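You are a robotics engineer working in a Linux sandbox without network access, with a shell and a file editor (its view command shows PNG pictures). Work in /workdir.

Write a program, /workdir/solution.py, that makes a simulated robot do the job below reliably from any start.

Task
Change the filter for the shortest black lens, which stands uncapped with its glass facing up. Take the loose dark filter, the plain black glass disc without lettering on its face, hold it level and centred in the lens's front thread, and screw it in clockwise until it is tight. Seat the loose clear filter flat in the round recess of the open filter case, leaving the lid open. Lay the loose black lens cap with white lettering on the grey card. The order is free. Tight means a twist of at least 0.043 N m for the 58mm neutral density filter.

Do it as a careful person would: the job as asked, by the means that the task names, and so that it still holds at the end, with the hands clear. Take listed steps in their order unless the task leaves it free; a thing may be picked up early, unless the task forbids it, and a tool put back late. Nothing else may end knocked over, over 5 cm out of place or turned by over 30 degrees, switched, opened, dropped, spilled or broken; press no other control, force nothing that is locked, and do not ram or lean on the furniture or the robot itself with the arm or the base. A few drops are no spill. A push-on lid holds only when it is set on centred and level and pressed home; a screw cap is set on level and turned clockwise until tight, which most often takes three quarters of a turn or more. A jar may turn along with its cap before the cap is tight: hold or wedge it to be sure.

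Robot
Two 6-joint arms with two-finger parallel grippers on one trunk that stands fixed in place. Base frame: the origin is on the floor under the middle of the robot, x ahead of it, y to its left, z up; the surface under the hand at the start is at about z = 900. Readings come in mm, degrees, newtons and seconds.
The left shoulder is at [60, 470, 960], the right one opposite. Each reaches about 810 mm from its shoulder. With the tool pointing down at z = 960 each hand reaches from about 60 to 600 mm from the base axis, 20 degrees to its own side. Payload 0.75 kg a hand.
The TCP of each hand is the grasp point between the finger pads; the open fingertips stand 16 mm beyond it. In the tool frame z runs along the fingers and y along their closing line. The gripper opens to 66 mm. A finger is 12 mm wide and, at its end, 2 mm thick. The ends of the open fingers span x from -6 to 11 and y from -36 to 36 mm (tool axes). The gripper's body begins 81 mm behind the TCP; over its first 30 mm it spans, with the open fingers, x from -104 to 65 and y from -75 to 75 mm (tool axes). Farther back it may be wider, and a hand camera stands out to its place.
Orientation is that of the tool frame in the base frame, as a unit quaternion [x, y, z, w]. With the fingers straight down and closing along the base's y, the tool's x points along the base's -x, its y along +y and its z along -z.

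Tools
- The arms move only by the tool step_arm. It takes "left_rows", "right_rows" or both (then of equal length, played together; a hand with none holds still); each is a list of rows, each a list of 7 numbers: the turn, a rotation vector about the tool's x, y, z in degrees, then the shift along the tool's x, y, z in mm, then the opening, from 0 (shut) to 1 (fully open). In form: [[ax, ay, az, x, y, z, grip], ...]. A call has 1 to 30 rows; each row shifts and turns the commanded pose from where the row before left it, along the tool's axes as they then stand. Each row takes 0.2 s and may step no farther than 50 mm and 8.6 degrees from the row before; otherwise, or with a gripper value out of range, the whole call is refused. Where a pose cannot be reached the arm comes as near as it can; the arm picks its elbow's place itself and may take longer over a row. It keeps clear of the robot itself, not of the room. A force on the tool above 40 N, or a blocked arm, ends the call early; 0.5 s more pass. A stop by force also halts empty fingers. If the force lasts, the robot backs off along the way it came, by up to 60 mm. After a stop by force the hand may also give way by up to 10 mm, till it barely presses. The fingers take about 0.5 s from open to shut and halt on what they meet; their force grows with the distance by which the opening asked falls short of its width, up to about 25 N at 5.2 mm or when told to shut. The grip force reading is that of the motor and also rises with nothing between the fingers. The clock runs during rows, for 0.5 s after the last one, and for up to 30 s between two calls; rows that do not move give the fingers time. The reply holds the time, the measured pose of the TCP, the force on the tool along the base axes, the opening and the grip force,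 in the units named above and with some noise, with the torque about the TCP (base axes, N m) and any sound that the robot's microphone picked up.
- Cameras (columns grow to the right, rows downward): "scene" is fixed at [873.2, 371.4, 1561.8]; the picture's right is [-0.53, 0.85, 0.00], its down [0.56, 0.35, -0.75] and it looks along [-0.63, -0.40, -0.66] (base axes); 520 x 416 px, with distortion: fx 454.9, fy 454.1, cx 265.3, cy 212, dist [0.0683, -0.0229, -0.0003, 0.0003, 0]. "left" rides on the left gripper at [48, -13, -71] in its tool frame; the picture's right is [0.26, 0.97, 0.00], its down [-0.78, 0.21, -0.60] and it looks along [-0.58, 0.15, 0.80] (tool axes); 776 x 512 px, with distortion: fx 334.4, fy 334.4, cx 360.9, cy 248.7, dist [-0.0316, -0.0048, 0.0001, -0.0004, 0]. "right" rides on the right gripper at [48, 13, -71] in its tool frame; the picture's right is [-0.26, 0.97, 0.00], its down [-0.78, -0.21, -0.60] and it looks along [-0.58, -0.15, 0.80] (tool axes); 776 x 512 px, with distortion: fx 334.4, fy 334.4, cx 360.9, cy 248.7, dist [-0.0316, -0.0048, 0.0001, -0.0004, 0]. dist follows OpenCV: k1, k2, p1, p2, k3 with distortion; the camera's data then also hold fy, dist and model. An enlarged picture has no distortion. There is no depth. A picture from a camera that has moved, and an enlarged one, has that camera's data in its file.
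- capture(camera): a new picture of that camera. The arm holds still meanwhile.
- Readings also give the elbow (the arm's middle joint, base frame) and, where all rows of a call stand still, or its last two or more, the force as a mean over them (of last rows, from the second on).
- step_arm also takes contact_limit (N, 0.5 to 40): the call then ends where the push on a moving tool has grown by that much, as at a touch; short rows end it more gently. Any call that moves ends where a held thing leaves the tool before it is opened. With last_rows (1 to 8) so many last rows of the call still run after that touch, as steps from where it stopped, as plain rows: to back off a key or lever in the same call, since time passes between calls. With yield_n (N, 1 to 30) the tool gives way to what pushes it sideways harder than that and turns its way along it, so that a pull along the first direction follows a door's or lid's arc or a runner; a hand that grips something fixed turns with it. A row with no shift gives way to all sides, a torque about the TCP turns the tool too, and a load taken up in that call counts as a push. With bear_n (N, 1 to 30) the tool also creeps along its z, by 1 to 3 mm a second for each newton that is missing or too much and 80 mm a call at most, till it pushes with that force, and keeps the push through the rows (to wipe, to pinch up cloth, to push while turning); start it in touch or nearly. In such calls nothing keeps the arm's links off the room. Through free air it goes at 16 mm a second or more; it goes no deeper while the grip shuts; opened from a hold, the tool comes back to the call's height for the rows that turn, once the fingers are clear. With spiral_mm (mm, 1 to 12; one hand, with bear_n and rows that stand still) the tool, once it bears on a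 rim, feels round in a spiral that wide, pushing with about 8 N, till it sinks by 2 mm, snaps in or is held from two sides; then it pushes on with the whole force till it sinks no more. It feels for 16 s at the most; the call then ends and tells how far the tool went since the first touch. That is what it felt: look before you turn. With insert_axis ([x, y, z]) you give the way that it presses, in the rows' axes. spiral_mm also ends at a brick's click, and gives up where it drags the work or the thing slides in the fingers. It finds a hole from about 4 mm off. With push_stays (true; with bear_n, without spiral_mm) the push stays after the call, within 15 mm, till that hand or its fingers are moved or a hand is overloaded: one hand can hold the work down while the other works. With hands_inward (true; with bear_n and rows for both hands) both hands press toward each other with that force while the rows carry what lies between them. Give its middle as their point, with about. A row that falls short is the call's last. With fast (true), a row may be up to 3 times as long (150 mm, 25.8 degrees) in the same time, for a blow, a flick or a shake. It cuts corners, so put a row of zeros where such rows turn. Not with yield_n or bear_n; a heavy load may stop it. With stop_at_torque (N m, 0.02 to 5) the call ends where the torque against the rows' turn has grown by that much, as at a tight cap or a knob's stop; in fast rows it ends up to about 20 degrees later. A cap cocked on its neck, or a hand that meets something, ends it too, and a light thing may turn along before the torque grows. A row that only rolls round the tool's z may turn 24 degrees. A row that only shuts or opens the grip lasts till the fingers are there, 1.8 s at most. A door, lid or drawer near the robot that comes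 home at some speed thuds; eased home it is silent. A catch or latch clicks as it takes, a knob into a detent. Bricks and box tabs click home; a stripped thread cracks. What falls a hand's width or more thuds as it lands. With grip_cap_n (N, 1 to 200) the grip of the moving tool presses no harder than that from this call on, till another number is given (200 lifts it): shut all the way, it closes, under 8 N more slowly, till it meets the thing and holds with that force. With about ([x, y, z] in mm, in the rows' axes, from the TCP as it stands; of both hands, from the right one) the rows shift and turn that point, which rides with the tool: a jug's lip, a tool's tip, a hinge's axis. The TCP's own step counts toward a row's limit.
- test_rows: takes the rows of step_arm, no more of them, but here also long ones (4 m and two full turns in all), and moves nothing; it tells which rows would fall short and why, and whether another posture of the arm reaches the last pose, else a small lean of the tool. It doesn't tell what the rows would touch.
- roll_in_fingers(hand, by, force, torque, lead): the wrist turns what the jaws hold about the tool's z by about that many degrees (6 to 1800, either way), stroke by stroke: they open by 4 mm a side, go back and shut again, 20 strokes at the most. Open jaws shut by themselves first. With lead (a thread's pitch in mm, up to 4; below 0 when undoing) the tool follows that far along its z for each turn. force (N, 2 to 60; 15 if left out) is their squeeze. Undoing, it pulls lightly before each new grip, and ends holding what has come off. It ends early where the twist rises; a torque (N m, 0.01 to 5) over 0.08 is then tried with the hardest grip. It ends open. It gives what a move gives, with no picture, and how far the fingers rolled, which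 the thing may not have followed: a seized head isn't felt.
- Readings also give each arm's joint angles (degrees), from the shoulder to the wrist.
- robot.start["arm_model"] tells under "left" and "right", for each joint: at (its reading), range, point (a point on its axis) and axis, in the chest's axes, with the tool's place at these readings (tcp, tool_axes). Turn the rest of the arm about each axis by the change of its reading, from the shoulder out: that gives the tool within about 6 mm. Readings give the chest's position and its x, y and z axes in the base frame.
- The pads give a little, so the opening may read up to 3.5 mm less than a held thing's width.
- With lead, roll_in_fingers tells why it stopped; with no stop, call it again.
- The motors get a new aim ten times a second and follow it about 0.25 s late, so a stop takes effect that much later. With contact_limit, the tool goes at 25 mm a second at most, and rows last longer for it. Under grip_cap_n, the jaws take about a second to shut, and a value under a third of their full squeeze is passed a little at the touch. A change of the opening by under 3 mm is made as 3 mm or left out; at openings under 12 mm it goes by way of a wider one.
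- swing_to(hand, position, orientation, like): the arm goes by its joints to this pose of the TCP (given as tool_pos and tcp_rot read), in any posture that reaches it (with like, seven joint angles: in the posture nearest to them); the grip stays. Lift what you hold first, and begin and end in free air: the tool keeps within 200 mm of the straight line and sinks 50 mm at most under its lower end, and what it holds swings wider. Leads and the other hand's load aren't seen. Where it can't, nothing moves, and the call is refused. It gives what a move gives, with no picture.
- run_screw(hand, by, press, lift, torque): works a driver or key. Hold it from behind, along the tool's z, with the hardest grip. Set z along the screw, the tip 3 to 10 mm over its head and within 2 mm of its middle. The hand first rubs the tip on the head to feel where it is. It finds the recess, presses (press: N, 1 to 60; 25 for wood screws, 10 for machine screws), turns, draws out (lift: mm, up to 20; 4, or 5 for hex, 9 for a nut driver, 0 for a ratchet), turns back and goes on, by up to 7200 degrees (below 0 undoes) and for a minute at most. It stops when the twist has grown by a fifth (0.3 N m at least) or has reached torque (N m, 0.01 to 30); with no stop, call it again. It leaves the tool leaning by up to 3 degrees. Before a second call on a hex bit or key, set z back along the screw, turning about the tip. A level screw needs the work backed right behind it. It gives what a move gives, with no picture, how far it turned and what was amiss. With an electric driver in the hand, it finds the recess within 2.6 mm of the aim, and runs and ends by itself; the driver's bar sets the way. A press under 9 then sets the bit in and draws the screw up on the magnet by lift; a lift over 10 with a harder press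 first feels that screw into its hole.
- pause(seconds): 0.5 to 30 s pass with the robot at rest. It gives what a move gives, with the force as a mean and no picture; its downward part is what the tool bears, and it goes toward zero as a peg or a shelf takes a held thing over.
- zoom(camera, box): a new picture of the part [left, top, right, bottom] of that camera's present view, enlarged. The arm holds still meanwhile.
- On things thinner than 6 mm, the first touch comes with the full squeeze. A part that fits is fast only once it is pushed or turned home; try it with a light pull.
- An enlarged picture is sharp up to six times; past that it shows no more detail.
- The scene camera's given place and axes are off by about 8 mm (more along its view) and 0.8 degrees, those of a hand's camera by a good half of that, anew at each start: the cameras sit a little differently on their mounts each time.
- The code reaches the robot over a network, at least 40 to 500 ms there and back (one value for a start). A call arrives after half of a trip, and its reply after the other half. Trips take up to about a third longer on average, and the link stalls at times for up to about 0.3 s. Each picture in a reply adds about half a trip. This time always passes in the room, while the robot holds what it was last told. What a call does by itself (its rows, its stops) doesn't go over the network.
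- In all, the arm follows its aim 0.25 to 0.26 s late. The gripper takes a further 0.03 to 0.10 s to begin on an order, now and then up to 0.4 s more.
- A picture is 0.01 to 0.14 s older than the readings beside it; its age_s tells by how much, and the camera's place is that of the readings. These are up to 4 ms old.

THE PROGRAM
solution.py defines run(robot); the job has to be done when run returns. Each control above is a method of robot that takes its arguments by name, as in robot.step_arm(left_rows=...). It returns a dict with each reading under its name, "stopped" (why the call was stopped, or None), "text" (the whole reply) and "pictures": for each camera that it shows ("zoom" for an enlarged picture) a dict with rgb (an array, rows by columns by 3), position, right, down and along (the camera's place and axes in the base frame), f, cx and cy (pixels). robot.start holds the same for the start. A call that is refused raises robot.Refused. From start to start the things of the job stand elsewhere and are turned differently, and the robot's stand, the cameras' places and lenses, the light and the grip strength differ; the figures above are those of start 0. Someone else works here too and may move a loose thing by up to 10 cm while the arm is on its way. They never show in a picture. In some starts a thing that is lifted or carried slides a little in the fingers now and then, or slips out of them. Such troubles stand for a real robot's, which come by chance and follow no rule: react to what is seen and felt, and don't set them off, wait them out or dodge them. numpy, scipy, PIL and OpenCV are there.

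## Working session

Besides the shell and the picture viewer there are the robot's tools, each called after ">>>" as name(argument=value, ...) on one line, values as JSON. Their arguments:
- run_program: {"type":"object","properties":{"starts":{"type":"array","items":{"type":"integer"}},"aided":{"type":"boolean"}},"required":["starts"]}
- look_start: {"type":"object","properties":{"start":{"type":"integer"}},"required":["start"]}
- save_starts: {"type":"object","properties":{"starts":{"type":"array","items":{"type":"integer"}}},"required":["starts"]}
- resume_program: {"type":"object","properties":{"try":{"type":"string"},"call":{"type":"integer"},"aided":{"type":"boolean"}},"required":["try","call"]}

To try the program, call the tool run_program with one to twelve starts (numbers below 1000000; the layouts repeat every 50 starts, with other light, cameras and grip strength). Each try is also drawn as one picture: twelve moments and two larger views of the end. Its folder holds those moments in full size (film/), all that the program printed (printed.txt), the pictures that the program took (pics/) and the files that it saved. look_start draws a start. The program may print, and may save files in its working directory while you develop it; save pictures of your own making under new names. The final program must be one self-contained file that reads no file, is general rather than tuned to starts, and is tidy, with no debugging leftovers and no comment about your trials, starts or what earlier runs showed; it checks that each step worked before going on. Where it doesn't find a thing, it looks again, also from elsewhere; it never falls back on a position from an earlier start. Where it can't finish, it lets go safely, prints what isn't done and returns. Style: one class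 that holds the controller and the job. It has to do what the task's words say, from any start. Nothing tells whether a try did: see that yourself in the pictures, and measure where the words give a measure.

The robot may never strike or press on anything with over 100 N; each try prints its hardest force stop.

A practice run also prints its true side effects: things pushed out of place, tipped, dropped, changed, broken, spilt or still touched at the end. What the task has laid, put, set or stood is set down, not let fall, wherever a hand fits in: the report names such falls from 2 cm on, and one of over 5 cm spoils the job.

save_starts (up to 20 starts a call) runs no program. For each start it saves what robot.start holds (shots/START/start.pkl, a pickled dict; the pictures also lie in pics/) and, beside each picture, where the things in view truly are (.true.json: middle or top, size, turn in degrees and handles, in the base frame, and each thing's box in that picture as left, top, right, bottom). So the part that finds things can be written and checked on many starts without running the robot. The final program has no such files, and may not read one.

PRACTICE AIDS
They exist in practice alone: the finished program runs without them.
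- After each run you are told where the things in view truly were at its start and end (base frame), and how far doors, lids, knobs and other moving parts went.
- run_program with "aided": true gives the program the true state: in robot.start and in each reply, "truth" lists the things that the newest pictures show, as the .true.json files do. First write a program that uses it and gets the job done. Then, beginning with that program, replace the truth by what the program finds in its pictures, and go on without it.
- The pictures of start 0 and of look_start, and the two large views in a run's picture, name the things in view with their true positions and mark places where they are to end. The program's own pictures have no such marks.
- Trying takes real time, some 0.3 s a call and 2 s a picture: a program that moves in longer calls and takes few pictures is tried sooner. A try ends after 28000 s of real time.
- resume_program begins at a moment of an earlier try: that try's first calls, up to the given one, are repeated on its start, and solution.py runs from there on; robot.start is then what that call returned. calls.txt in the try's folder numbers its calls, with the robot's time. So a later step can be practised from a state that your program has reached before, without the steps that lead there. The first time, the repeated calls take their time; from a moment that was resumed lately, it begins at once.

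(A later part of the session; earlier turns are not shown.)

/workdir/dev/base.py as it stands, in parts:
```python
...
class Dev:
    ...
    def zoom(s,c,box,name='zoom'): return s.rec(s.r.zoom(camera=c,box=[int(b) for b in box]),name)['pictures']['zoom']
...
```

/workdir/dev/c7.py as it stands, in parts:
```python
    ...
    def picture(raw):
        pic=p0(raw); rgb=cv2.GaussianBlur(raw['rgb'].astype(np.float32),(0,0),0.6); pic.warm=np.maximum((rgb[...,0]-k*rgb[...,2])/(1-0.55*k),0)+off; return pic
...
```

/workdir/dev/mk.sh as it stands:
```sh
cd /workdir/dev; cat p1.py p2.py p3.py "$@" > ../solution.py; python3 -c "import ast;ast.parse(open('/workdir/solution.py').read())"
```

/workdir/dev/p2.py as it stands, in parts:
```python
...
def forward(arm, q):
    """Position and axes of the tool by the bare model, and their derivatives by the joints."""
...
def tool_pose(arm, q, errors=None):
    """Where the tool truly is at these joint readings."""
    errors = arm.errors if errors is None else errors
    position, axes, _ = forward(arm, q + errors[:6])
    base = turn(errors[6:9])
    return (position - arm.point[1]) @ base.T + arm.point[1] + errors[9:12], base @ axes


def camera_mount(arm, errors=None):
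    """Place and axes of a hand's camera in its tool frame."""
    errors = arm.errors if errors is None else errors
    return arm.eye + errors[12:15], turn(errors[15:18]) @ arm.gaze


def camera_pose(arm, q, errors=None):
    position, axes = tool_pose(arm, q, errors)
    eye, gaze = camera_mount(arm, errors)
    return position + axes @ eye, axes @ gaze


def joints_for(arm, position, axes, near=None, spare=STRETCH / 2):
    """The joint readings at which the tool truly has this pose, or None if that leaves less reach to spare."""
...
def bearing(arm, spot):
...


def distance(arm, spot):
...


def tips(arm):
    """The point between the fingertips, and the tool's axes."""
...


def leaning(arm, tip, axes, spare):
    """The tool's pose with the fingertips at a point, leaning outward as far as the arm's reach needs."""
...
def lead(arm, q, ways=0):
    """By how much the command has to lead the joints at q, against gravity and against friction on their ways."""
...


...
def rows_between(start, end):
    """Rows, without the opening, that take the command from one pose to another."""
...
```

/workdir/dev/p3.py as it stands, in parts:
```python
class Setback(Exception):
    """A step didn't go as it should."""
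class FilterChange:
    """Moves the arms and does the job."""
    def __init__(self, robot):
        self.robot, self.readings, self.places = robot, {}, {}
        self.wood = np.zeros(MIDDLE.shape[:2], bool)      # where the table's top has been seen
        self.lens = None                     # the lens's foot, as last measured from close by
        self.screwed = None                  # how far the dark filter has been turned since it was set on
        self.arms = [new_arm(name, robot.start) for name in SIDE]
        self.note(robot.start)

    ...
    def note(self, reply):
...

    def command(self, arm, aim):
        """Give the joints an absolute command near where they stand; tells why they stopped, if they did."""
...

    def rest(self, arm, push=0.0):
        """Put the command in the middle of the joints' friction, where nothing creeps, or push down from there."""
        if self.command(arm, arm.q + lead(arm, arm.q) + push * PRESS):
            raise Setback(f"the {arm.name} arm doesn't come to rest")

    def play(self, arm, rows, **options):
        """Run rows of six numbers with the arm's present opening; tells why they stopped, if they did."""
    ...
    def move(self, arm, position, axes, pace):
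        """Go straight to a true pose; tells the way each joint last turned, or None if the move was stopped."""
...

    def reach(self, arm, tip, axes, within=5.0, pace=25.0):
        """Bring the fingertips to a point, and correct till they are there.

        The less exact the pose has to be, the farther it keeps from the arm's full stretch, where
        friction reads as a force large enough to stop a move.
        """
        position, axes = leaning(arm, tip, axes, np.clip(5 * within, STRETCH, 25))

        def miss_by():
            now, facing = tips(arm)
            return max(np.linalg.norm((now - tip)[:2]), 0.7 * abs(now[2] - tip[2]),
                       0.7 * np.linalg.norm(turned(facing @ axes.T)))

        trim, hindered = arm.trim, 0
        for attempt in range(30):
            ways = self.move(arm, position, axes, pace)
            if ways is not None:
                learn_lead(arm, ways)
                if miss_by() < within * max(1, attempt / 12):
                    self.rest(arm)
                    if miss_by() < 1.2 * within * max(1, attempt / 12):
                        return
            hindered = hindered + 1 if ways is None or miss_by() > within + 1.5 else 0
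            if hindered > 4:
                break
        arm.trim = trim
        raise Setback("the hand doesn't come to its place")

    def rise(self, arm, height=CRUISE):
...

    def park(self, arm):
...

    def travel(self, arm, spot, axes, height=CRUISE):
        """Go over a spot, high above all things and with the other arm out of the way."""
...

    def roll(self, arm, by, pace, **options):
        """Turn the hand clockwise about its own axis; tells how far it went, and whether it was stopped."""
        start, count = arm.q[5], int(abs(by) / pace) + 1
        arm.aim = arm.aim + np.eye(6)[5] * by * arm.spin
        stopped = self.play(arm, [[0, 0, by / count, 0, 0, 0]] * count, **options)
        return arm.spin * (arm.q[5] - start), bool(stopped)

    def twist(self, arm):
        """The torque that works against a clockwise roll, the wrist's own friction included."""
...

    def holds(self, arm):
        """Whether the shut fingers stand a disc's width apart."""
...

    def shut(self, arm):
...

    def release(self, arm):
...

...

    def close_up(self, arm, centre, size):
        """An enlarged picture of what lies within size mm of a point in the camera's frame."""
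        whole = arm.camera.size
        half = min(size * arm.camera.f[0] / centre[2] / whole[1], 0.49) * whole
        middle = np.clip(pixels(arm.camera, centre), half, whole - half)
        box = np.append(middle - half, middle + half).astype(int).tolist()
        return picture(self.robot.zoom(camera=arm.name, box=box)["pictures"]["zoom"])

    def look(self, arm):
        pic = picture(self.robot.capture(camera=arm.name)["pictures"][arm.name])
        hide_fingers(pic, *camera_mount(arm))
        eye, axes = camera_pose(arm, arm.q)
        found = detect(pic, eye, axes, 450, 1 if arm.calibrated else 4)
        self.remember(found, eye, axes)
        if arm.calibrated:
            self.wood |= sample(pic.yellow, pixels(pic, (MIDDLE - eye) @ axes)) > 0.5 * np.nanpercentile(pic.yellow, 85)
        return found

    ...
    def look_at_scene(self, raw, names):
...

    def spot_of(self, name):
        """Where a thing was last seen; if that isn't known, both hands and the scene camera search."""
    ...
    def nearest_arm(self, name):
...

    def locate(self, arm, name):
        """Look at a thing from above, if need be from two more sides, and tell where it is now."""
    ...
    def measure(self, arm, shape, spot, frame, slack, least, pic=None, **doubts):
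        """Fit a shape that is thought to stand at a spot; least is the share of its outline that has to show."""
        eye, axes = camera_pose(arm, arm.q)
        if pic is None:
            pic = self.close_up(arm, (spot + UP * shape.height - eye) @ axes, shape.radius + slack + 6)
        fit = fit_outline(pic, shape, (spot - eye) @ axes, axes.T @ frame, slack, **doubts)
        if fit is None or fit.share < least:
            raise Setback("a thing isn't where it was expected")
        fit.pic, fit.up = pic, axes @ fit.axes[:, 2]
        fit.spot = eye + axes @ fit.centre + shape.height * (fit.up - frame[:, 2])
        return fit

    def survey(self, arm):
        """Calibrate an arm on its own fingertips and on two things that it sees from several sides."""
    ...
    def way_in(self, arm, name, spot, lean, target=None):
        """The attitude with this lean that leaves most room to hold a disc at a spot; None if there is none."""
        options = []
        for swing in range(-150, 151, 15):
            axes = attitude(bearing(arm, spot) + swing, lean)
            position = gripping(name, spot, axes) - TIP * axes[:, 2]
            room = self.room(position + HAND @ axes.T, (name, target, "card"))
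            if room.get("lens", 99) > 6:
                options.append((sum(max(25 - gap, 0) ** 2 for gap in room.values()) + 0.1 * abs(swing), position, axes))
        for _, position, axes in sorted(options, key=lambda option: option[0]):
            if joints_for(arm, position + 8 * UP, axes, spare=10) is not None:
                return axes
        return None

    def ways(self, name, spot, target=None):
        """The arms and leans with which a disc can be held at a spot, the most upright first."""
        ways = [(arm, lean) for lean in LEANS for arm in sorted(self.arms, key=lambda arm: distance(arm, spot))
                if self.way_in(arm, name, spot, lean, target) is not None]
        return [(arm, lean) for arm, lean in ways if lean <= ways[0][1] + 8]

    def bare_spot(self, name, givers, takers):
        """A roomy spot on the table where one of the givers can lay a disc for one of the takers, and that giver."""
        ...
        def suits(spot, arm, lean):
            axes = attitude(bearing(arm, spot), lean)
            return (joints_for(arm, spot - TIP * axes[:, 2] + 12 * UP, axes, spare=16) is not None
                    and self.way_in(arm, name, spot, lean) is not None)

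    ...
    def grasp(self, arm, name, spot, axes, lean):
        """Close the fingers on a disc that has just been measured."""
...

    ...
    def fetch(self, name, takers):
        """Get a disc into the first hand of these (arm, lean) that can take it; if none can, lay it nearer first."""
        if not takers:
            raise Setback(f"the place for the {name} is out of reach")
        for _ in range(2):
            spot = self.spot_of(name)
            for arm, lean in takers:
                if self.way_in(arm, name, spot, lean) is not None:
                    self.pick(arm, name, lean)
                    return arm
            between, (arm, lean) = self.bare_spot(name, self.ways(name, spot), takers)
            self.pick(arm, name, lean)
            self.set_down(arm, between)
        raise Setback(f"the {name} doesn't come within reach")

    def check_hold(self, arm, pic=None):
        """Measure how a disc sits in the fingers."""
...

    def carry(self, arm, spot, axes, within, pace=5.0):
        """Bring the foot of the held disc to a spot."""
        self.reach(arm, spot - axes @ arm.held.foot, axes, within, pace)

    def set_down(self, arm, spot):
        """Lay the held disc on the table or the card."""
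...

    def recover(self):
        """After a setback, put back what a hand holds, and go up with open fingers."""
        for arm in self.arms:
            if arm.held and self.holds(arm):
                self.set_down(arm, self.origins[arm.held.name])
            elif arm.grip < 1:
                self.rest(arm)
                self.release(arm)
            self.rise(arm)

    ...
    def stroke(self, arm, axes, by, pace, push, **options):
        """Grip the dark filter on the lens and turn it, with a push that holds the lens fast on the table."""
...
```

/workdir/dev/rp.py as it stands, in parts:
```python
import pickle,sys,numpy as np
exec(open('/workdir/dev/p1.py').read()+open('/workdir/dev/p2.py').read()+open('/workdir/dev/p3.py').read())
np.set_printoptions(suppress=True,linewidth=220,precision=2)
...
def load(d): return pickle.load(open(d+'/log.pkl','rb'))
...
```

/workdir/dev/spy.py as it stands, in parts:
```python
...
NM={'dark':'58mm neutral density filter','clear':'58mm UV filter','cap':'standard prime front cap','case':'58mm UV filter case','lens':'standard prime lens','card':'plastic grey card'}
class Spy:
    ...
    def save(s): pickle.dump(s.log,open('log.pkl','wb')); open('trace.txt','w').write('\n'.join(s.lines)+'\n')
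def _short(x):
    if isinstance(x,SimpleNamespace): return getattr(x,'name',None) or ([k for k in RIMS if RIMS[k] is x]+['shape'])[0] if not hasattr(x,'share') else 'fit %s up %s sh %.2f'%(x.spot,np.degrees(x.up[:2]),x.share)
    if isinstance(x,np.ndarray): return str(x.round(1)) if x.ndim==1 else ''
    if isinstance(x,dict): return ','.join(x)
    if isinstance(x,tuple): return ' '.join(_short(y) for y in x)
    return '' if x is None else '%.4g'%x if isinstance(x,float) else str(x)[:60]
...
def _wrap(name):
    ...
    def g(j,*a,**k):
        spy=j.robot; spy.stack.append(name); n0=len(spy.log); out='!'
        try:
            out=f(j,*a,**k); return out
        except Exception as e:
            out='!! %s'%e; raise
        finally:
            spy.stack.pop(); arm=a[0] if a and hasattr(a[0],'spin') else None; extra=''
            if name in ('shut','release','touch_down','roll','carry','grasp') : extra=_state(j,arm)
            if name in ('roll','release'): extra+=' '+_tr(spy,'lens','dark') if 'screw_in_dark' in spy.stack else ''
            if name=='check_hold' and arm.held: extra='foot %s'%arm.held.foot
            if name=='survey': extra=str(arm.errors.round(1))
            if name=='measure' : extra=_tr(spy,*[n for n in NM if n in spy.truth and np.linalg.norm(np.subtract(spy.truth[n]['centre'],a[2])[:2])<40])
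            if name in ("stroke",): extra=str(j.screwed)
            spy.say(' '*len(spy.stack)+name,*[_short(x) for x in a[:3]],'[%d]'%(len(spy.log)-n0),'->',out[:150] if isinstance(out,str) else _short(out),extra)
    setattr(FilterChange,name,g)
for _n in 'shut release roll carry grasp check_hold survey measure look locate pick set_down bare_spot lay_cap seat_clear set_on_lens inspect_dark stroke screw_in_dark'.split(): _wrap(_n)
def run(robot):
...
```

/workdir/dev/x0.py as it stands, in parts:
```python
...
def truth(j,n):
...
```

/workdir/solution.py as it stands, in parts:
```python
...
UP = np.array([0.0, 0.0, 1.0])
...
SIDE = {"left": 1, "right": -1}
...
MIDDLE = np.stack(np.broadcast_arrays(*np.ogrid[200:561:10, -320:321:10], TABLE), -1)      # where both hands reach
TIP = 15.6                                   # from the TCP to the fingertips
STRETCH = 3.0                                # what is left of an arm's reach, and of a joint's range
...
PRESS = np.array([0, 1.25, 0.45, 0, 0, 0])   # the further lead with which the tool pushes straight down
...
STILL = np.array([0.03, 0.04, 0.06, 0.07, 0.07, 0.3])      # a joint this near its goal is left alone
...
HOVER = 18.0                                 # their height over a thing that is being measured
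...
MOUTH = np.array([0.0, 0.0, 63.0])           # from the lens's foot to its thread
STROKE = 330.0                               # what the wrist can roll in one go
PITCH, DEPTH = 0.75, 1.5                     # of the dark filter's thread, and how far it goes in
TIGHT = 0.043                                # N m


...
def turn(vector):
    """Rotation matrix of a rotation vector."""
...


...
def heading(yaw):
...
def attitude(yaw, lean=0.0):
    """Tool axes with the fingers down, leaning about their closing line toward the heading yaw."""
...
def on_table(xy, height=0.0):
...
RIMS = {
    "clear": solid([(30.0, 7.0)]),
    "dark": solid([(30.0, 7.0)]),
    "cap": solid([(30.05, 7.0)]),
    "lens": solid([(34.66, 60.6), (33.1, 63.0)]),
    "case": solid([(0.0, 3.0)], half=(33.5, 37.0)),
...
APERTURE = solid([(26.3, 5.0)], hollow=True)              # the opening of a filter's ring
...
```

```bash
cd /workdir && cat > dev/x2.py <<'EOF'


import pickle
np.set_printoptions(suppress=True,linewidth=200,precision=2)
def run(robot):
    j=FilterChange(robot); arm=j.arms[1]; j.park(j.arms[0]); out=[]; rng=np.random.default_rng(1)
    spot=(378,-22); axes=attitude(bearing(arm,spot))
    j.reach(arm,on_table(spot,110),attitude(bearing(arm,spot),8))
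    pos,axes=leaning(arm,on_table(spot,68),axes,3)
    j.move(arm,pos,axes,10); j.rest(arm); arm.trim*=0
    D=[[0,0,s,0,0,0] for s in (2,-2,2,-2)]+[[0]*6]
    def taus():
        r=j.readings; S=forward(arm,arm.q)[2]; W=np.append(r['right_wrist_force'],np.array(r['right_moment'])*1000); return -(np.vstack([S[:3]*57.3,S[3:]]).T@W)/1000
    for var in 'NRS':
        E=[]; j.rest(arm)
        for k in range(12):
            t=pos+rng.uniform(-1,1,3)*[1,1,2]
            goal=joints_for(arm,t,axes); q0=arm.q.copy()
            way=np.sign(goal-q0)*(np.abs(goal-q0)>STILL); aim=goal+lead(arm,goal,way)
            if var=='S': j.command(arm,aim); j.play(arm,D)
            else:
                rows=rows_between(forward(arm,arm.aim),forward(arm,aim)); arm.aim=aim
                j.play(arm,rows+(D if var=='R' else [[0]*6]*5))
            p,A=tool_pose(arm,arm.q); E.append(np.append(p+TIP*A[:,2]-t-TIP*axes[:,2],(arm.q-goal)[[1,2,4]]))
            out.append((var,q0,goal,aim,arm.q.copy(),taus()))
        E=np.array(E)
        print(var,arm.q[2].round(),'sd',E.std(0),'mean',E.mean(0)); print('  elbow',E[:,4])
    pickle.dump(out,open('x2.pkl','wb'))
EOF
sh dev/mk.sh x2.py
```

```text
(no output)
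```

>>> run_program(starts=[28], aided=true)

```text
start 28: the program ran to its end; ended at 108 s after 59 calls; force stops 0; side effects: none; picture: runs/027_start28/film.png
truly, at the start (base frame, mm): standard prime lens middle [380.0, -220.0, 936.0], turned -90.0 degrees; 58mm UV filter middle [408.0, 0.0, 903.0], turned -63.0 degrees; 58mm UV filter case top [414.0, 268.0, 903.0], turned 66.0 degrees; standard prime front cap middle [272.0, -339.0, 904.0], turned 66.0 degrees; plastic grey card middle [615.0, -93.0, 901.0], turned 161.0 degrees; standard lens focus ring middle [380.0, -220.0, 949.0], turned to 0.0 degrees (shut 0.0, open 110.0); standard prime rear cap middle [380.0, -220.0, 907.0], turned -90.0 degrees; 58mm neutral density filter middle [450.0, -320.0, 903.0], turned -90.0 degrees; 58mm UV filter case middle [414.0, 268.0, 904.0], turned 66.0 degrees; 58mm UV filter case lid middle [486.0, 236.0, 905.0], turned to 175.0 degrees (shut 0.0, open 175.0); 58mm neutral density filter case lid middle [650.0, -327.0, 922.0], turned to -0.0 degrees (shut 0.0, open 175.0); 58mm neutral density filter case middle [652.0, -326.0, 913.0], turned -71.0 degrees
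truly, at the end (base frame, mm): standard prime lens middle [380.0, -220.0, 936.0], turned -90.0 degrees; 58mm UV filter middle [408.0, 0.0, 903.0], turned -63.0 degrees; 58mm UV filter case top [414.0, 268.0, 903.0], turned 66.0 degrees; standard prime front cap middle [272.0, -339.0, 904.0], turned 66.0 degrees; plastic grey card middle [615.0, -93.0, 901.0], turned 161.0 degrees; standard lens focus ring middle [380.0, -220.0, 949.0], turned to 0.0 degrees (shut 0.0, open 110.0); standard prime rear cap middle [380.0, -220.0, 907.0], turned -90.0 degrees; 58mm UV filter case lid middle [486.0, 236.0, 905.0], turned to 175.0 degrees (shut 0.0, open 175.0); 58mm UV filter case middle [414.0, 268.0, 904.0], turned 66.0 degrees; 58mm neutral density filter middle [450.0, -320.0, 903.0], turned -90.0 degrees; 58mm polarizing filter case lid middle [757.0, -62.0, 926.0], turned to -0.0 degrees (shut 0.0, open 175.0); 58mm polarizer ring middle [757.0, -63.0, 923.0], turned to 0.0 degrees (shut 0.0, open 360.0); 58mm polarizing filter middle [757.0, -63.0, 919.0], turned -28.0 degrees; 58mm polarizing filter case middle [757.0, -62.0, 917.0], turned -53.0 degrees; 58mm neutral density filter case lid middle [650.0, -327.0, 922.0], turned to -0.0 degrees (shut 0.0, open 175.0); 58mm neutral density filter case middle [652.0, -326.0, 913.0], turned -71.0 degrees
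truly, parts that move: standard lens focus ring turns from 0 (shut) to 110 (open) degrees: 0 at the start, 0 to 0 on the way, 0 at the end; 58mm UV filter case lid turns from 0 (shut) to 175 (open) degrees: 175 at the start, 175 to 175 on the way, 175 at the end; 58mm neutral density filter case lid turns from 0 (shut) to 175 (open) degrees: -0 at the start, -0 to -0 on the way, -0 at the end; 58mm polarizing filter case lid turns from 0 (shut) to 175 (open) degrees: -0 at the start, -0 to -0 on the way, -0 at the end; 58mm polarizer ring turns from 0 (shut) to 360 (open) degrees: 0 at the start, 0 to 0 on the way, 0 at the end
N 34.0 sd [0.41 0.61 2.08 0.21 0.39 0.22] mean [-0.18 -0.46  0.28 -0.23  0.38 -0.17]
  elbow [ 0.82 -0.08  0.01  0.95  0.07  0.46 -0.31  0.2   0.59  0.84  0.32  0.7 ]
R 35.0 sd [0.98 0.54 1.79 0.19 0.25 0.21] mean [-0.02 -0.21 -0.61 -0.08  0.26 -0.15]
  elbow [ 0.37  0.22  0.14  0.22 -0.28  0.37  0.46  0.64  0.38  0.03 -0.01  0.57]
S 35.0 sd [0.93 0.61 1.73 0.18 0.42 0.26] mean [-0.05  0.17  0.17 -0.03  0.02 -0.05]
  elbow [ 0.03  0.32  0.56  0.77 -0.2   0.02 -0.74 -0.36 -0.31 -0.37  0.21  0.35]
```

```bash
cd /workdir
cat > dev/mkres.py <<'EOF'
import pickle,sys,zlib,base64,numpy as np
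L=pickle.load(open(sys.argv[1]+'/log.pkl','rb')); i=int(sys.argv[2]); x=L[i+1][3]
st={k:v for k,v in L[0][2].items() if k not in('truth','text')}
st['pictures']={c:dict(p,rgb=0*p['rgb']) for c,p in st['pictures'].items()}
blob=base64.b64encode(zlib.compress(pickle.dumps(dict(start=st,errors=x['errors'],trim=x['trim'],aim=x['aim'])))).decode()
open('/workdir/dev/res.py','w').write('''

def resumed(robot):
    import pickle,zlib,base64
    S=pickle.loads(zlib.decompress(base64.b64decode("%s")))
    spy=Spy(robot); spy.start=S['start']; spy.log=[('start',None,S['start'],None)]; j=FilterChange(spy); spy.job=j
    for a in j.arms: a.errors=S['errors'][a.name]; a.calibrated=True; a.trim=S['trim'][a.name]; a.aim=S['aim'][a.name]; a.parked=True
    j.note(robot.start); return j,spy
'''%blob)
EOF
python3 dev/mkres.py runs/025_start28 161 && cat > dev/x3.py <<'EOF'
def run(robot):
    j,spy=resumed(robot); arm=j.arms[1]; j.lens=np.array([380.42,-214.25,900.5]); j.screwed=659.0
    def show(tag):
        j.robot.capture(camera='right') if 0 else None
        t=spy.truth; print(tag,'z %.1f q5 %.1f Fz %s tw %.3f'%(tips(arm)[0][2]-963.5,arm.q[5],j.readings['right_wrist_force'][2],j.twist(arm)),'lens',t['lens']['yaw'],'nd',t['dark']['yaw'],j.readings.get('sound') or '')
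    try:
        axes=tips(arm)[1]; axes=attitude(np.degrees(np.arctan2(-axes[1,0],-axes[0,0])))
        j.reach(arm,j.lens+MOUTH+UP*3.0,axes,within=0.8,pace=3.0); j.shut(arm); show('shut')
        j.rest(arm,1.3); show('press')
        for by in (20,20,10,6,6,6,6,6,6): j.roll(arm,by,4); show('roll')
        j.rest(arm,2.0); show('press2')
        for by in (6,6): j.roll(arm,by,3); show('roll')
        j.rest(arm,3.0); show('press3')
        for by in (6,6): j.roll(arm,by,3); show('roll')
        j.rest(arm,0); show('rest')
        for by in (6,6): j.roll(arm,by,3); show('roll')
        for by in (-4,-4,-4): j.roll(arm,by,3); show('back')
        j.rest(arm,3.0); show('press3')
        for by in (-2,-2,-2,-2,-4,-6,-10,-10): j.roll(arm,by,3); show('back')
        j.rest(arm); j.release(arm)
    finally: spy.save()
EOF
sh dev/mk.sh spy.py res.py x3.py
```

```text
(no output)
```

>>> resume_program(try="025_start28", call=161, aided=true)

```text
start 28: the program ran to its end; ended at 395 s after 38 calls; force stops 0; side effects: none; picture: runs/028_start28/film.png
truly, at the start (base frame, mm): standard prime lens middle [380.0, -220.0, 936.0], turned -90.0 degrees; 58mm UV filter middle [408.0, 0.0, 903.0], turned -63.0 degrees; 58mm UV filter case top [414.0, 268.0, 903.0], turned 66.0 degrees; standard prime front cap middle [272.0, -339.0, 904.0], turned 66.0 degrees; plastic grey card middle [615.0, -93.0, 901.0], turned 161.0 degrees; standard lens focus ring middle [380.0, -220.0, 949.0], turned to 0.0 degrees (shut 0.0, open 110.0); standard prime rear cap middle [380.0, -220.0, 907.0], turned -90.0 degrees; 58mm neutral density filter middle [450.0, -320.0, 903.0], turned -90.0 degrees; 58mm UV filter case middle [414.0, 268.0, 904.0],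 turned 66.0 degrees; 58mm UV filter case lid middle [486.0, 236.0, 905.0], turned to 175.0 degrees (shut 0.0, open 175.0); 58mm neutral density filter case lid middle [650.0, -327.0, 922.0], turned to -0.0 degrees (shut 0.0, open 175.0); 58mm neutral density filter case middle [652.0, -326.0, 913.0], turned -71.0 degrees
truly, at the end (base frame, mm): standard prime lens middle [379.0, -218.0, 936.0], turned -82.0 degrees; 58mm UV filter middle [408.0, 0.0, 903.0], turned -63.0 degrees; 58mm UV filter case top [414.0, 268.0, 903.0], turned 66.0 degrees; standard prime front cap middle [272.0, -339.0, 904.0], turned 66.0 degrees; plastic grey card middle [615.0, -93.0, 901.0], turned 161.0 degrees; 58mm neutral density filter middle [379.0, -218.0, 965.0], turned 5.0 degrees; standard lens focus ring middle [379.0, -218.0, 949.0], turned to 0.0 degrees (shut 0.0, open 110.0); standard prime focus switch middle [389.0, -254.0, 932.0], slid to 0.0 (shut 0.0, open 4.0); standard prime rear cap middle [379.0, -218.0, 907.0], turned -114.0 degrees; 58mm neutral density filter case lid middle [650.0, -327.0, 922.0], turned to -0.0 degrees (shut 0.0, open 175.0); 58mm neutral density filter case middle [652.0, -326.0, 913.0], turned -71.0 degrees; 58mm UV filter case middle [414.0, 268.0, 904.0], turned 66.0 degrees; 77mm polarizing filter case lid middle [711.0, -305.0, 923.0], turned to -0.0 degrees (shut 0.0, open 175.0); 77mm polarizing filter case middle [713.0, -305.0, 914.0], turned -71.0 degrees; 58mm UV filter case lid middle [486.0, 236.0, 905.0], turned to 175.0 degrees (shut 0.0, open 175.0); 58mm polarizer ring middle [757.0, -63.0, 923.0], turned to 0.0 degrees (shut 0.0, open 360.0)
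truly, parts that move: standard lens focus ring turns from 0 (shut) to 110 (open) degrees: 0 at the start, 0 to 0 on the way, 0 at the end; 58mm UV filter case lid turns from 0 (shut) to 175 (open) degrees: 175 at the start, 175 to 175 on the way, 175 at the end; 58mm neutral density filter case lid turns from 0 (shut) to 175 (open) degrees: -0 at the start, -0 to -0 on the way, -0 at the end; 58mm polarizing filter case lid turns from 0 (shut) to 175 (open) degrees: -0 at the start, -0 to -0 on the way, -0 at the end; 58mm polarizer ring turns from 0 (shut) to 360 (open) degrees: 0 at the start, 0 to 0 on the way, 0 at the end; 82mm UV filter case lid turns from 0 (shut) to 175 (open) degrees: -0 at the start, -0 to -0 on the way, -0 at the end; 77mm polarizing filter case lid turns from 0 (shut) to 175 (open) degrees: -0 at the start, -0 to -0 on the way, -0 at the end; 77mm polarizer ring turns from 0 (shut) to 360 (open) degrees: -0 at the start, -0 to -0 on the way, -0 at the end
shut z 2.9 q5 -164.7 Fz 0.5 tw 0.035 lens -92.0 nd 73.0 
press z 2.8 q5 -164.7 Fz 15.6 tw 0.027 lens -92.0 nd 73.0 
roll z 2.8 q5 -145.3 Fz 14.6 tw 0.020 lens -92.0 nd 53.0 
roll z 2.8 q5 -125.5 Fz 11.1 tw 0.049 lens -92.0 nd 34.0 
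roll z 2.8 q5 -115.3 Fz 12.0 tw 0.030 lens -92.0 nd 23.0 
roll z 2.7 q5 -109.4 Fz 13.7 tw 0.030 lens -92.0 nd 18.0 
roll z 2.7 q5 -103.1 Fz 13.6 tw 0.049 lens -92.0 nd 11.0 
roll z 2.7 q5 -97.5 Fz 14.0 tw 0.080 lens -93.0 nd 6.0 
roll z 2.5 q5 -91.3 Fz 13.9 tw 0.070 lens -93.0 nd -1.0 
roll z 2.6 q5 -85.5 Fz 13.6 tw 0.059 lens -94.0 nd -6.0 
roll z 2.5 q5 -79.6 Fz 7.6 tw 0.194 lens -99.0 nd -12.0 
press2 z 2.6 q5 -79.4 Fz 22.0 tw -0.068 lens -100.0 nd -12.0 
roll z 0.3 q5 -74.6 Fz 16.4 tw 0.143 lens -103.0 nd -16.0 
roll z 0.2 q5 -68.9 Fz 18.2 tw 0.212 lens -109.0 nd -22.0 
press3 z 0.1 q5 -68.5 Fz 28.4 tw -0.097 lens -109.0 nd -22.0 
roll z 0.1 q5 -64.6 Fz 27.2 tw 0.367 lens -113.0 nd -26.0 
roll z 0.1 q5 -58.5 Fz 28.1 tw 0.339 lens -119.0 nd -32.0 
rest z 0.3 q5 -58.1 Fz -0.4 tw -0.109 lens -120.0 nd -32.0 
roll z 0.5 q5 -52.8 Fz -0.6 tw 0.097 lens -125.0 nd -38.0 
roll z 0.5 q5 -47.0 Fz -0.2 tw 0.076 lens -131.0 nd -44.0 
back z 0.5 q5 -50.1 Fz 0.4 tw -0.014 lens -128.0 nd -40.0 
back z 0.4 q5 -54.1 Fz 2.1 tw -0.039 lens -124.0 nd -36.0 
back z 0.4 q5 -58.2 Fz 3.2 tw -0.058 lens -120.0 nd -32.0 
press3 z 0.1 q5 -58.4 Fz 28.3 tw -0.073 lens -119.0 nd -32.0 
back z 0.0 q5 -59.5 Fz 30.9 tw -0.213 lens -118.0 nd -31.0 
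back z 0.1 q5 -61.7 Fz 29.9 tw -0.226 lens -116.0 nd -29.0 
back z 0.1 q5 -63.5 Fz 31.0 tw -0.235 lens -114.0 nd -27.0 
back z 0.1 q5 -65.4 Fz 31.0 tw -0.245 lens -113.0 nd -25.0 
back z 0.1 q5 -69.8 Fz 33.7 tw -0.215 lens -108.0 nd -21.0 
back z 0.2 q5 -75.7 Fz 30.9 tw -0.136 lens -102.0 nd -15.0 
back z 0.2 q5 -86.0 Fz 31.1 tw -0.092 lens -92.0 nd -5.0 
back z 0.3 q5 -95.7 Fz 30.8 tw -0.139 lens -82.0 nd 5.0
```

```bash
cd /workdir
python3 - <<'EOF'
exec(open('/workdir/dev/rp.py').read())
import glob
for d in sorted(glob.glob('runs/02[0135]_start*')):
    try: L=load(d)
    except Exception: continue
    for h in SIDE:
        prev=L[0][2]; T=[]
        for n,k,o,x in L[1:]:
            if h+'_moment' not in o: continue
            dq=o[h+'_joint angles'][6]-prev[h+'_joint angles'][6]; prev=o
            if abs(dq)>8 and n=='step_arm':
                tw=-Rotation.from_quat(o[h+'_tcp_rot']).inv().apply(o[h+'_moment'])[2]
                T.append(tw*np.sign(dq)*(1 if h=='right' else -1))
        if T: print(d,h,len(T),'%.3f %.3f max %.3f'%(np.mean(T),np.std(T),max(T)))
EOF
```

```text
runs/020_start0 left 13 0.035 0.022 max 0.080
runs/020_start0 right 1 -0.018 0.000 max -0.018
runs/020_start2 left 12 0.029 0.028 max 0.064
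runs/020_start2 right 1 0.072 0.000 max 0.072
runs/020_start39 left 12 0.031 0.016 max 0.055
runs/020_start39 right 1 0.051 0.000 max 0.051
runs/021_start0 left 20 0.035 0.024 max 0.096
runs/021_start0 right 55 0.026 0.029 max 0.079
runs/021_start5 left 54 0.028 0.030 max 0.099
runs/021_start5 right 16 0.032 0.026 max 0.079
runs/023_start0 left 11 0.042 0.025 max 0.081
runs/023_start0 right 28 0.029 0.029 max 0.080
runs/023_start2 left 34 0.039 0.036 max 0.101
runs/023_start2 right 50 0.034 0.030 max 0.079
runs/023_start5 left 12 0.025 0.028 max 0.091
runs/023_start5 right 25 0.030 0.026 max 0.078
runs/025_start28 left 13 0.038 0.030 max 0.084
runs/025_start28 right 24 0.022 0.016 max 0.054
runs/025_start5 left 10 0.032 0.027 max 0.090
runs/025_start5 right 23 0.030 0.020 max 0.057
```

```bash
cd /workdir && python3 - <<'EOF'
def sub(f,a,b):
    s=open(f).read(); assert s.count(a)==1,(f,a,s.count(a)); open(f,'w').write(s.replace(a,b))
p1,p2,p3='dev/p1.py','dev/p2.py','dev/p3.py'
sub(p1,'''PITCH, DEPTH = 0.75, 1.5                     # of the dark filter's thread, and how far it goes in
TIGHT = 0.043                                # N m
''','''THREAD = 700.0                               # how far the dark filter runs freely; it sinks 1.5 mm on the way
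TIGHT = 0.11                                 # N m: the 0.043 asked for, the wrist's friction and the reading's noise
PUSH = 1.3                                   # holds the lens fast on the table, yet the filter doesn't slide in the pads
EASY_REACH = 520.0                           # farther from its shoulder, an upright hand keeps its height badly
''')
sub(p3,'''        self.robot, self.readings, self.places = robot, {}, {}
''','''        self.robot, self.readings = robot, {}
        self.places = {}                     # where the things on the table were last seen
        self.origins = {}                    # where each disc was picked up
''')
sub(p3,'''        self.lens = None  ''','''        self.in_case = False                 # whether the clear filter has been let go over the recess
        self.lens = None  ''')
sub(p3,'''    def rest(self, arm, push=0.0):
        """Put the command in the middle of the joints' friction, where nothing creeps, or push down from there."""
        if self.command(arm, arm.q + lead(arm, arm.q) + push * PRESS):
''','''    def rest(self, arm, push=0.0, roll=0.0):
        """Put the command in the middle of the joints' friction, where nothing creeps, or push and twist from there."""
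        if self.command(arm, arm.q + lead(arm, arm.q) + push * PRESS + roll * arm.spin * np.eye(6)[5]):
''')
sub(p3,'''    def reach(self, arm, tip, axes, within=5.0, pace=25.0):
        """Bring the fingertips to a point, and correct till they are there.
''','''    def reach(self, arm, tip, axes, within=5.0, pace=25.0, upright=1.4):
        """Bring the fingertips within some mm of a point, or upright times that in height, correcting as needed.
''')
sub(p3,"0.7 * abs(now[2] - tip[2]),\n","abs(now[2] - tip[2]) / upright,\n")
sub(p3,'''    def close_up(self, arm, centre, size):''','''    def snap(self, arm, box=None):
        """A picture by a hand's camera, or of a part of its view; it is taken again if the arm was still settling."""
        for _ in range(3):
            reply = self.robot.zoom(camera=arm.name, box=box) if box else self.robot.capture(camera=arm.name)
            pic = picture(reply["pictures"]["zoom" if box else arm.name])
            position, axes, _ = forward(arm, arm.q)
            if abs((position + axes @ arm.eye - pic.eye)[2]) < 0.8:
                break
            self.note(self.robot.pause(seconds=0.5))
        return pic

    def close_up(self, arm, centre, size):''')
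sub(p3,'''        box = np.append(middle - half, middle + half).astype(int).tolist()
        return picture(self.robot.zoom(camera=arm.name, box=box)["pictures"]["zoom"])
''','''        return self.snap(arm, np.append(middle - half, middle + half).astype(int).tolist())
''')
sub(p3,'''pic = picture(self.robot.capture(camera=arm.name)["pictures"][arm.name])
        hide''','''pic = self.snap(arm)
        hide''')
sub(p3,'''        eye, axes = camera_pose(arm, arm.q)
        if pic is None:
            pic = self.close_up(arm, (spot + UP * shape.height - eye) @ axes, shape.radius + slack + 6)
''','''        if pic is None:
            eye, axes = camera_pose(arm, arm.q)
            pic = self.close_up(arm, (spot + UP * shape.height - eye) @ axes, shape.radius + slack + 6)
        eye, axes = camera_pose(arm, arm.q)
''')
sub(p3,"position + 8 * UP, axes, spare=10)","position + 8 * UP, axes, spare=22)")
sub(p3,"axes, spare=16) is not None","axes, spare=22) is not None")
sub(p3,'''    def carry(self, arm, spot, axes, within, pace=5.0):
        """Bring the foot of the held disc to a spot."""
        self.reach(arm, spot - axes @ arm.held.foot, axes, within, pace)
''','''    def carry(self, arm, spot, axes, within, pace=5.0, upright=1.4):
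        """Bring the foot of the held disc to a spot."""
        self.reach(arm, spot - axes @ arm.held.foot, axes, within, pace, upright)
''')
s=open(p3).read()
s=s[:s.index('    def recover(self):')]+'''    def lower(self, arm):
        """Let the hand sink where it is, till what it holds is borne by something."""
        for _ in range(30):
            height = tips(arm)[0][2]
            self.rest(arm, push=1.6)
            if height - tips(arm)[0][2] < 1.0:
                return

    def recover(self):
        """After a setback, put back what a hand holds, and go up with open fingers."""
        for arm in self.arms:
            if arm.held and self.holds(arm):
                try:
                    self.set_down(arm, self.origins[arm.held.name])
                except Setback:
                    self.lower(arm)
            arm.held = None
            if arm.grip < 1:
                if self.readings[arm.name + "_finger_gap"] < 50:
                    self.rise(arm)
                self.rest(arm)
                self.release(arm)
            self.rise(arm)

    # ------------------------------------------------------------------------ the cap and the case

    def calibrate_arms(self):
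        for arm in self.arms:
            if not arm.calibrated:
                self.survey(arm)

    def lay_cap(self):
        def on_card(spot):
            card = self.places["card"]
            return (np.abs((spot - card.spot) @ turn([0, 0, card.yaw]))[:2] < RIMS["card"].half - 32).all()

        arm = self.nearest_arm("card")
        for _ in range(4):
            top = self.locate(arm, "card") + UP * RIMS["card"].height
            if on_card(self.spot_of("cap")) and on_card(self.locate(arm, "cap")):
                return
            arm = self.fetch("cap", self.ways("cap", top))
            self.set_down(arm, top)
        raise Setback("the cap doesn't lie wholly on the card")

    def measure_case(self, arm, spot, least, **doubts):
        return self.measure(arm, RIMS["case"], spot, turn([0, 0, self.places["case"].yaw]), 5, least, tilt=0.5, **doubts)

    def set_in_case(self, arm, floor, axes):
        self.carry(arm, floor + UP * 5, axes, 0.8, upright=2.0)
        self.carry(arm, floor + UP * 1.8, axes, 0.4, upright=2.2)
        self.release(arm)
        self.in_case = True
        self.rise(arm, 60)

    def inspect_case(self, arm, spot):
        """The middle of the recess and how far the clear filter is off it, each as seen from two sides."""
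        floors, offsets = [], []
        for swing in (60, -60):
            self.reach(arm, on_table(spot, 60), attitude(bearing(arm, spot) + swing), within=4.0)
            case = self.measure_case(arm, spot, 0.55)
            floors.append(case.spot + UP * RIMS["case"].height)
            self.in_case = False
            disc = self.measure(arm, APERTURE, floors[-1], np.eye(3), 6, 0.4, case.pic, tilt=0.02, rise=0.02)
            self.in_case = True
            offsets.append(disc.spot - floors[-1])
        return np.array(floors), np.array(offsets)

    def seat_clear(self):
        spot = self.locate(self.nearest_arm("case"), "case")
        top = UP * RIMS["case"].height
        takers = self.ways("clear", spot + top, "case")
        if not takers:
            raise Setback("the case is out of reach")
        arm, lean = takers[0] if self.in_case else self.fetch("clear", takers)
        axes = self.way_in(arm, "clear", spot + top, lean, "case")
        self.travel(arm, spot, axes)
        if not self.in_case:
            self.carry(arm, spot + UP * 14, axes, 1.2, pace=15.0)
            spot = self.measure_case(arm, spot, 0.45, rise=1.0).spot
            self.set_in_case(arm, spot + top, axes)
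        for _ in range(4):
            floors, offsets = self.inspect_case(arm, spot)
            if np.linalg.norm(offsets, axis=1).max() < 1.0:
                return
            self.reach(arm, floors.mean(0) + UP * 25, axes, within=2.0)
            floor = self.measure_case(arm, spot, 0.5, rise=1.0).spot + top
            self.grasp(arm, "clear", floor + offsets.mean(0) + UP, axes, lean)
            self.in_case = False
            self.set_in_case(arm, floor, axes)
        raise Setback("the clear filter doesn't sink into the recess")

    # ----------------------------------------------------------------------------------- the lens

    def hover_over_lens(self, arm, way=1):
        """Go just above the lens, with the wrist wound up for a stroke clockwise (way 1) or back; tells that attitude."""
        mouth, ahead = self.lens + MOUTH, bearing(arm, self.lens)
        q = joints_for(arm, *leaning(arm, mouth, attitude(ahead), STRETCH))
        axes = attitude(ahead + way * STROKE / 2 + arm.spin * q[5])
        self.rise(arm, MOUTH[2] + HOVER + 4)
        self.reach(arm, mouth + UP * (HOVER + 2), axes, within=2.0, pace=10.0, upright=2.0)
        return axes

    def measure_lens(self, arm):
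        """Measure anew where the lens stands, while the dark filter hides a part of it."""
        fit = self.measure(arm, RIMS["lens"], self.lens, np.eye(3), 6, 0.42, tilt=0.02, rise=0.02)
        self.lens = fit.spot
        return fit

    def inspect_dark(self, arm):
        """How deep the dark filter seems to sit in the lens; None if it sits askew."""
        lens = self.measure_lens(arm)
        if lens.share > 0.85:
            self.screwed = None
            raise Setback("the dark filter isn't on the lens")
        ring = self.measure(arm, RIMS["dark"], self.lens + MOUTH, np.eye(3), 5, 0.4, lens.pic, tilt=1.0)
        offset = ring.spot - self.lens - MOUTH
        return None if np.linalg.norm(offset[:2]) > 0.9 else -offset[2]

    def over_rim(self, arm):
        """The fingertips' height over the lens's rim; if they touch it, they turn the lens and not the filter."""
        return (tips(arm)[0] - self.lens - MOUTH)[2]

    def grip_dark(self, arm, axes):
        self.reach(arm, self.lens + MOUTH + UP * 3.0, axes, within=0.9, pace=3.0, upright=1.0)
        self.shut(arm)

    def run_in(self, arm):
        """Turn the gripped filter by a stroke, and let go."""
        self.rest(arm, PUSH)
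        self.screwed += self.roll(arm, min(STROKE, THREAD - self.screwed), 11.5, stop_at_torque=0.06)
        self.rest(arm)
        excess = distance(arm, self.lens) - EASY_REACH
        if excess > 8 and (self.inspect_dark(arm) or 0) > 0.7:
            tip, axes = tips(arm)
            self.reach(arm, tip - min(excess, 35) * heading(bearing(arm, tip)), axes, within=2.5, pace=4.0)
            self.rest(arm, PUSH)
            self.rest(arm)
            self.lens[:2] += (tips(arm)[0] - tip)[:2]
        self.release(arm)

    def tighten(self, arm):
        """Turn the gripped filter bit by bit, and let go; tells whether it has stood the twist that counts as tight."""
        firm = 0
        for step in range(int(STROKE / 10)):
            if step % 6 == 0:
                self.rest(arm, PUSH + np.clip((self.screwed - THREAD - 40) / 300, 0, 0.6), roll=0.5)
            self.screwed += self.roll(arm, 10, 4.0)
            if self.over_rim(arm) < 0.7:
                break
            firm = firm + 1 if self.twist(arm) > TIGHT else 0
            if firm == 2:
                break
        self.rest(arm, roll=0.6)
        self.release(arm)
        return firm == 2

    def set_on_lens(self, arm):
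        """Set the held filter level and centred on the lens's thread, and give it its first stroke."""
        axes = self.hover_over_lens(arm)
        self.check_hold(arm, self.measure_lens(arm).pic)
        self.carry(arm, self.lens + MOUTH + UP * 7, axes, 1.2, upright=2.0)
        self.carry(arm, self.lens + MOUTH + UP * 1.5, axes, 0.7, upright=2.4)
        arm.held, self.screwed = None, 0.0
        self.run_in(arm)

    def take_off_lens(self, arm):
        """Undo a filter that hasn't caught the thread as it should, and keep it in the hand."""
        while self.screwed > -20:
            self.release(arm)
            self.grip_dark(arm, self.hover_over_lens(arm, -1))
            self.rest(arm, PUSH)
            self.roll(arm, -STROKE, 11.5)
            self.rest(arm)
            self.screwed -= STROKE
        tip, axes = tips(arm)
        arm.held = SimpleNamespace(name="dark", lean=0, foot=(self.lens + MOUTH - tip) @ axes, frame=axes.T)
        self.screwed = None

    def screw_in_dark(self):
        arm = self.nearest_arm("lens")
        spot = self.locate(arm, "lens")
        if self.screwed is None:
            self.lens = spot
            self.hover_over_lens(arm)
            self.lens = self.measure(arm, RIMS["lens"], spot, np.eye(3), 4, 0.7, tilt=1.0, rise=1.0).spot
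            self.fetch("dark", [(arm, 0)])
            self.travel(arm, self.lens, attitude(bearing(arm, self.lens)))
            self.set_on_lens(arm)
        else:
            self.lens = np.append(spot[:2], self.lens[2])
        tight = False
        for _ in range(12):
            axes = self.hover_over_lens(arm)
            depth = self.inspect_dark(arm)
            self.places["lens"].spot = on_table(self.lens)
            if depth is None or (self.screwed > 600 and depth < 0.6) or (tight and depth < 1.0):
                self.take_off_lens(arm)
                self.set_on_lens(arm)
                tight = False
            elif tight:
                return
            elif self.screwed < THREAD - 50:
                self.grip_dark(arm, axes)
                self.run_in(arm)
            else:
                self.grip_dark(arm, axes)
                tight = self.tighten(arm)
        raise Setback("the dark filter doesn't get tight")

    # ------------------------------------------------------------------------------------ the job

    def clear_away(self):
        for arm in self.arms:
            self.park(arm)

    def run(self):
        self.look_at_scene(self.robot.start["pictures"]["scene"], ("lens", "case", "card"))
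        for task, step in (("calibrate the arms", self.calibrate_arms), ("lay the cap on the card", self.lay_cap),
                           ("seat the clear filter in the case", self.seat_clear),
                           ("screw in the dark filter", self.screw_in_dark), ("take the hands away", self.clear_away)):
            for _ in range(6):
                try:
                    self.recover()
                    step()
                    break
                except (Setback, self.robot.Refused, np.linalg.LinAlgError) as setback:
                    print(f"Trying to {task}: {setback}")
            else:
                print(f"Not done: {task}")


def run(robot):
    FilterChange(robot).run()
'''
open(p3,'w').write(s)
sub(p3,'''tells how far it went, and whether it was stopped."""''','''tells how far it went."""''')
sub(p3,'''        stopped = self.play(arm, [[0, 0, by / count, 0, 0, 0]] * count, **options)
        return arm.spin * (arm.q[5] - start), bool(stopped)''','''        self.play(arm, [[0, 0, by / count, 0, 0, 0]] * count, **options)
        return arm.spin * (arm.q[5] - start)''')
sub(p3,'''        if not takers:
            raise Setback(f"the place for the {name} is out of reach")
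        for _ in range(2):''','''        for _ in range(2):''')
sub(p3,'''                    return arm
            between''','''                    return arm, lean
            between''')
sub(p3,'''            arm = self.fetch("cap", self.ways("cap", top))''','''            arm, _ = self.fetch("cap", self.ways("cap", top))''')
sub(p3,'''        if not takers:
            raise Setback("the case is out of reach")
''','')
sub(p3,'''        return [(arm, lean) for arm, lean in ways if lean''','''        if not ways:
            raise Setback(f"no hand can hold the {name} there")
        return [(arm, lean) for arm, lean in ways if lean''')
f='/workdir/dev/spy.py'
sub(f,"set_on_lens inspect_dark stroke screw_in_dark'","set_on_lens inspect_dark inspect_case run_in tighten take_off_lens lower screw_in_dark'")
sub(f,'if name in ("stroke",): extra','if name in ("run_in","tighten"): extra')
sub(f,"return str(x.round(1)) if x.ndim==1 else ''","return str(x.round(1)) if x.ndim==1 else str(x.round(2).tolist()) if x.shape==(2,3) else ''")
EOF
sh dev/mk.sh spy.py
cat > dev/plan.py <<'EOF'
exec(open('/workdir/dev/rp.py').read())
sys.path.insert(0,'/workdir'); from tab import truth
import time
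for s in range(50):
    class R: start=pickle.load(open('/workdir/shots/%d/start.pkl'%s,'rb'))
    j=FilterChange(R); th=truth(s); t0=time.time()
    if NM['case'] not in th: continue
    for n in NM: j.places[n]=SimpleNamespace(spot=on_table(th[NM[n]]['centre']),yaw=th[NM[n]]['yaw'])
    j.wood=MIDDLE[...,0]>th[NM['lens']]['centre'][0]-145
    out='%2d'%s
    for name,tgt in (('cap','card'),('clear','case'),('dark','lens')):
        try:
            T=j.places[tgt].spot+UP*RIMS[tgt].height; spot=j.places[name].spot
            takers=[(j.nearest_arm('lens'),0)] if name=='dark' else j.ways(name,T,tgt)
            able=[(a,l) for a,l in takers if j.way_in(a,name,spot,l) is not None]
            if able: out+=' | %s %s%d'%(name,able[0][0].name[0],able[0][1])
            else:
                b,g=j.bare_spot(name,j.ways(name,spot),takers); able=[(a,l) for a,l in takers if j.way_in(a,name,b,l) is not None]
                out+=' | %s %s%d via %s %s%d'%(name,g[0].name[0],g[1],b[:2].astype(int),able[0][0].name[0],able[0][1])
            j.places[name].spot=on_table(T)
        except Setback as e: out+=' | %s FAIL %s'%(name,e)
    print(out,'%.1fs'%(time.time()-t0))
EOF
python3 dev/plan.py
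```

```text
 0 | cap r20 | clear l0 | dark r0 0.2s
 1 | cap r0 via [280  30] l24 | clear l0 | dark r0 0.4s
 2 | cap r0 via [330   0] l24 | clear l0 | dark r0 0.3s
 3 | cap r0 via [280  30] l16 | clear l0 | dark r0 0.4s
 4 | cap r8 | clear l0 | dark r0 0.2s
 5 | cap r0 via [280  30] l12 | clear l0 | dark r0 0.4s
 6 | cap r0 via [280   0] l16 | clear l0 | dark r0 0.4s
 7 | cap r12 | clear l12 via [330   0] l0 | dark r0 0.4s
 8 | cap r0 via [280  30] l20 | clear l0 | dark r0 0.4s
 9 | cap r16 | clear l0 | dark r0 0.2s
10 | cap r0 via [330   0] l24 | clear l0 | dark r0 0.4s
11 | cap r0 via [330   0] l28 | clear l0 | dark r0 0.4s
12 | cap r20 | clear l0 | dark r0 0.2s
13 | cap r0 via [280  30] l20 | clear l0 | dark r0 0.4s
14 | cap r20 | clear l0 | dark r0 0.2s
15 | cap r0 via [280   0] l16 | clear l0 | dark r0 0.4s
16 | cap r0 via [280  30] l16 | clear l0 | dark r0 0.5s
17 | cap r0 via [280  30] l28 | clear l0 | dark r0 0.5s
18 | cap r0 via [280   0] l20 | clear l0 | dark r0 0.4s
19 | cap r0 via [280  30] l20 | clear l0 | dark r0 0.4s
20 | cap r0 via [280   0] l20 | clear l4 | dark r0 0.4s
21 | cap r20 | clear l0 | dark r0 0.2s
22 | cap r0 via [280  30] l24 | clear l0 | dark r0 0.4s
23 | cap r0 via [280   0] l16 | clear l0 | dark r0 0.4s
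24 | cap r0 via [280  30] l20 | clear l0 | dark r0 0.6s
25 | cap r28 | clear l0 | dark r0 0.2s
26 | cap r0 via [280  30] l12 | clear l0 | dark r0 0.4s
27 | cap l28 | clear l0 | dark r0 0.2s
28 | cap r32 | clear l8 | dark r0 0.2s
29 | cap r0 via [280   0] l16 | clear l0 | dark r0 0.4s
30 | cap r0 via [280  30] l24 | clear l0 | dark r0 0.4s
32 | cap r0 via [280  30] l16 | clear l0 | dark r0 0.4s
33 | cap r16 | clear l0 | dark r0 0.2s
34 | cap r0 via [280  30] l8 | clear l0 | dark r0 0.4s
35 | cap l28 | clear l0 | dark r0 0.2s
36 | cap r0 via [280  30] l24 | clear l0 | dark r0 0.4s
37 | cap r20 | clear l0 | dark r0 0.2s
38 | cap l28 | clear l0 | dark r0 0.2s
39 | cap r20 | clear l0 | dark r0 0.2s
40 | cap r0 via [280   0] l28 | clear l0 | dark r0 0.4s
41 | cap r0 via [280   0] l28 | clear l0 | dark r0 0.4s
42 | cap r20 | clear l8 | dark r0 0.2s
43 | cap r0 via [280  30] l28 | clear l0 | dark r0 0.4s
44 | cap l28 | clear l0 | dark r12 via [280   0] l0 0.4s
45 | cap r0 via [280   0] l16 | clear l0 | dark r0 0.4s
46 | cap r0 via [280   0] l28 | clear l0 | dark r0 0.4s
47 | cap r16 | clear l8 | dark r0 0.2s
48 | cap r24 | clear l0 | dark r0 0.2s
49 | cap r0 via [280   0] l24 | clear l0 | dark r0 0.4s
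```

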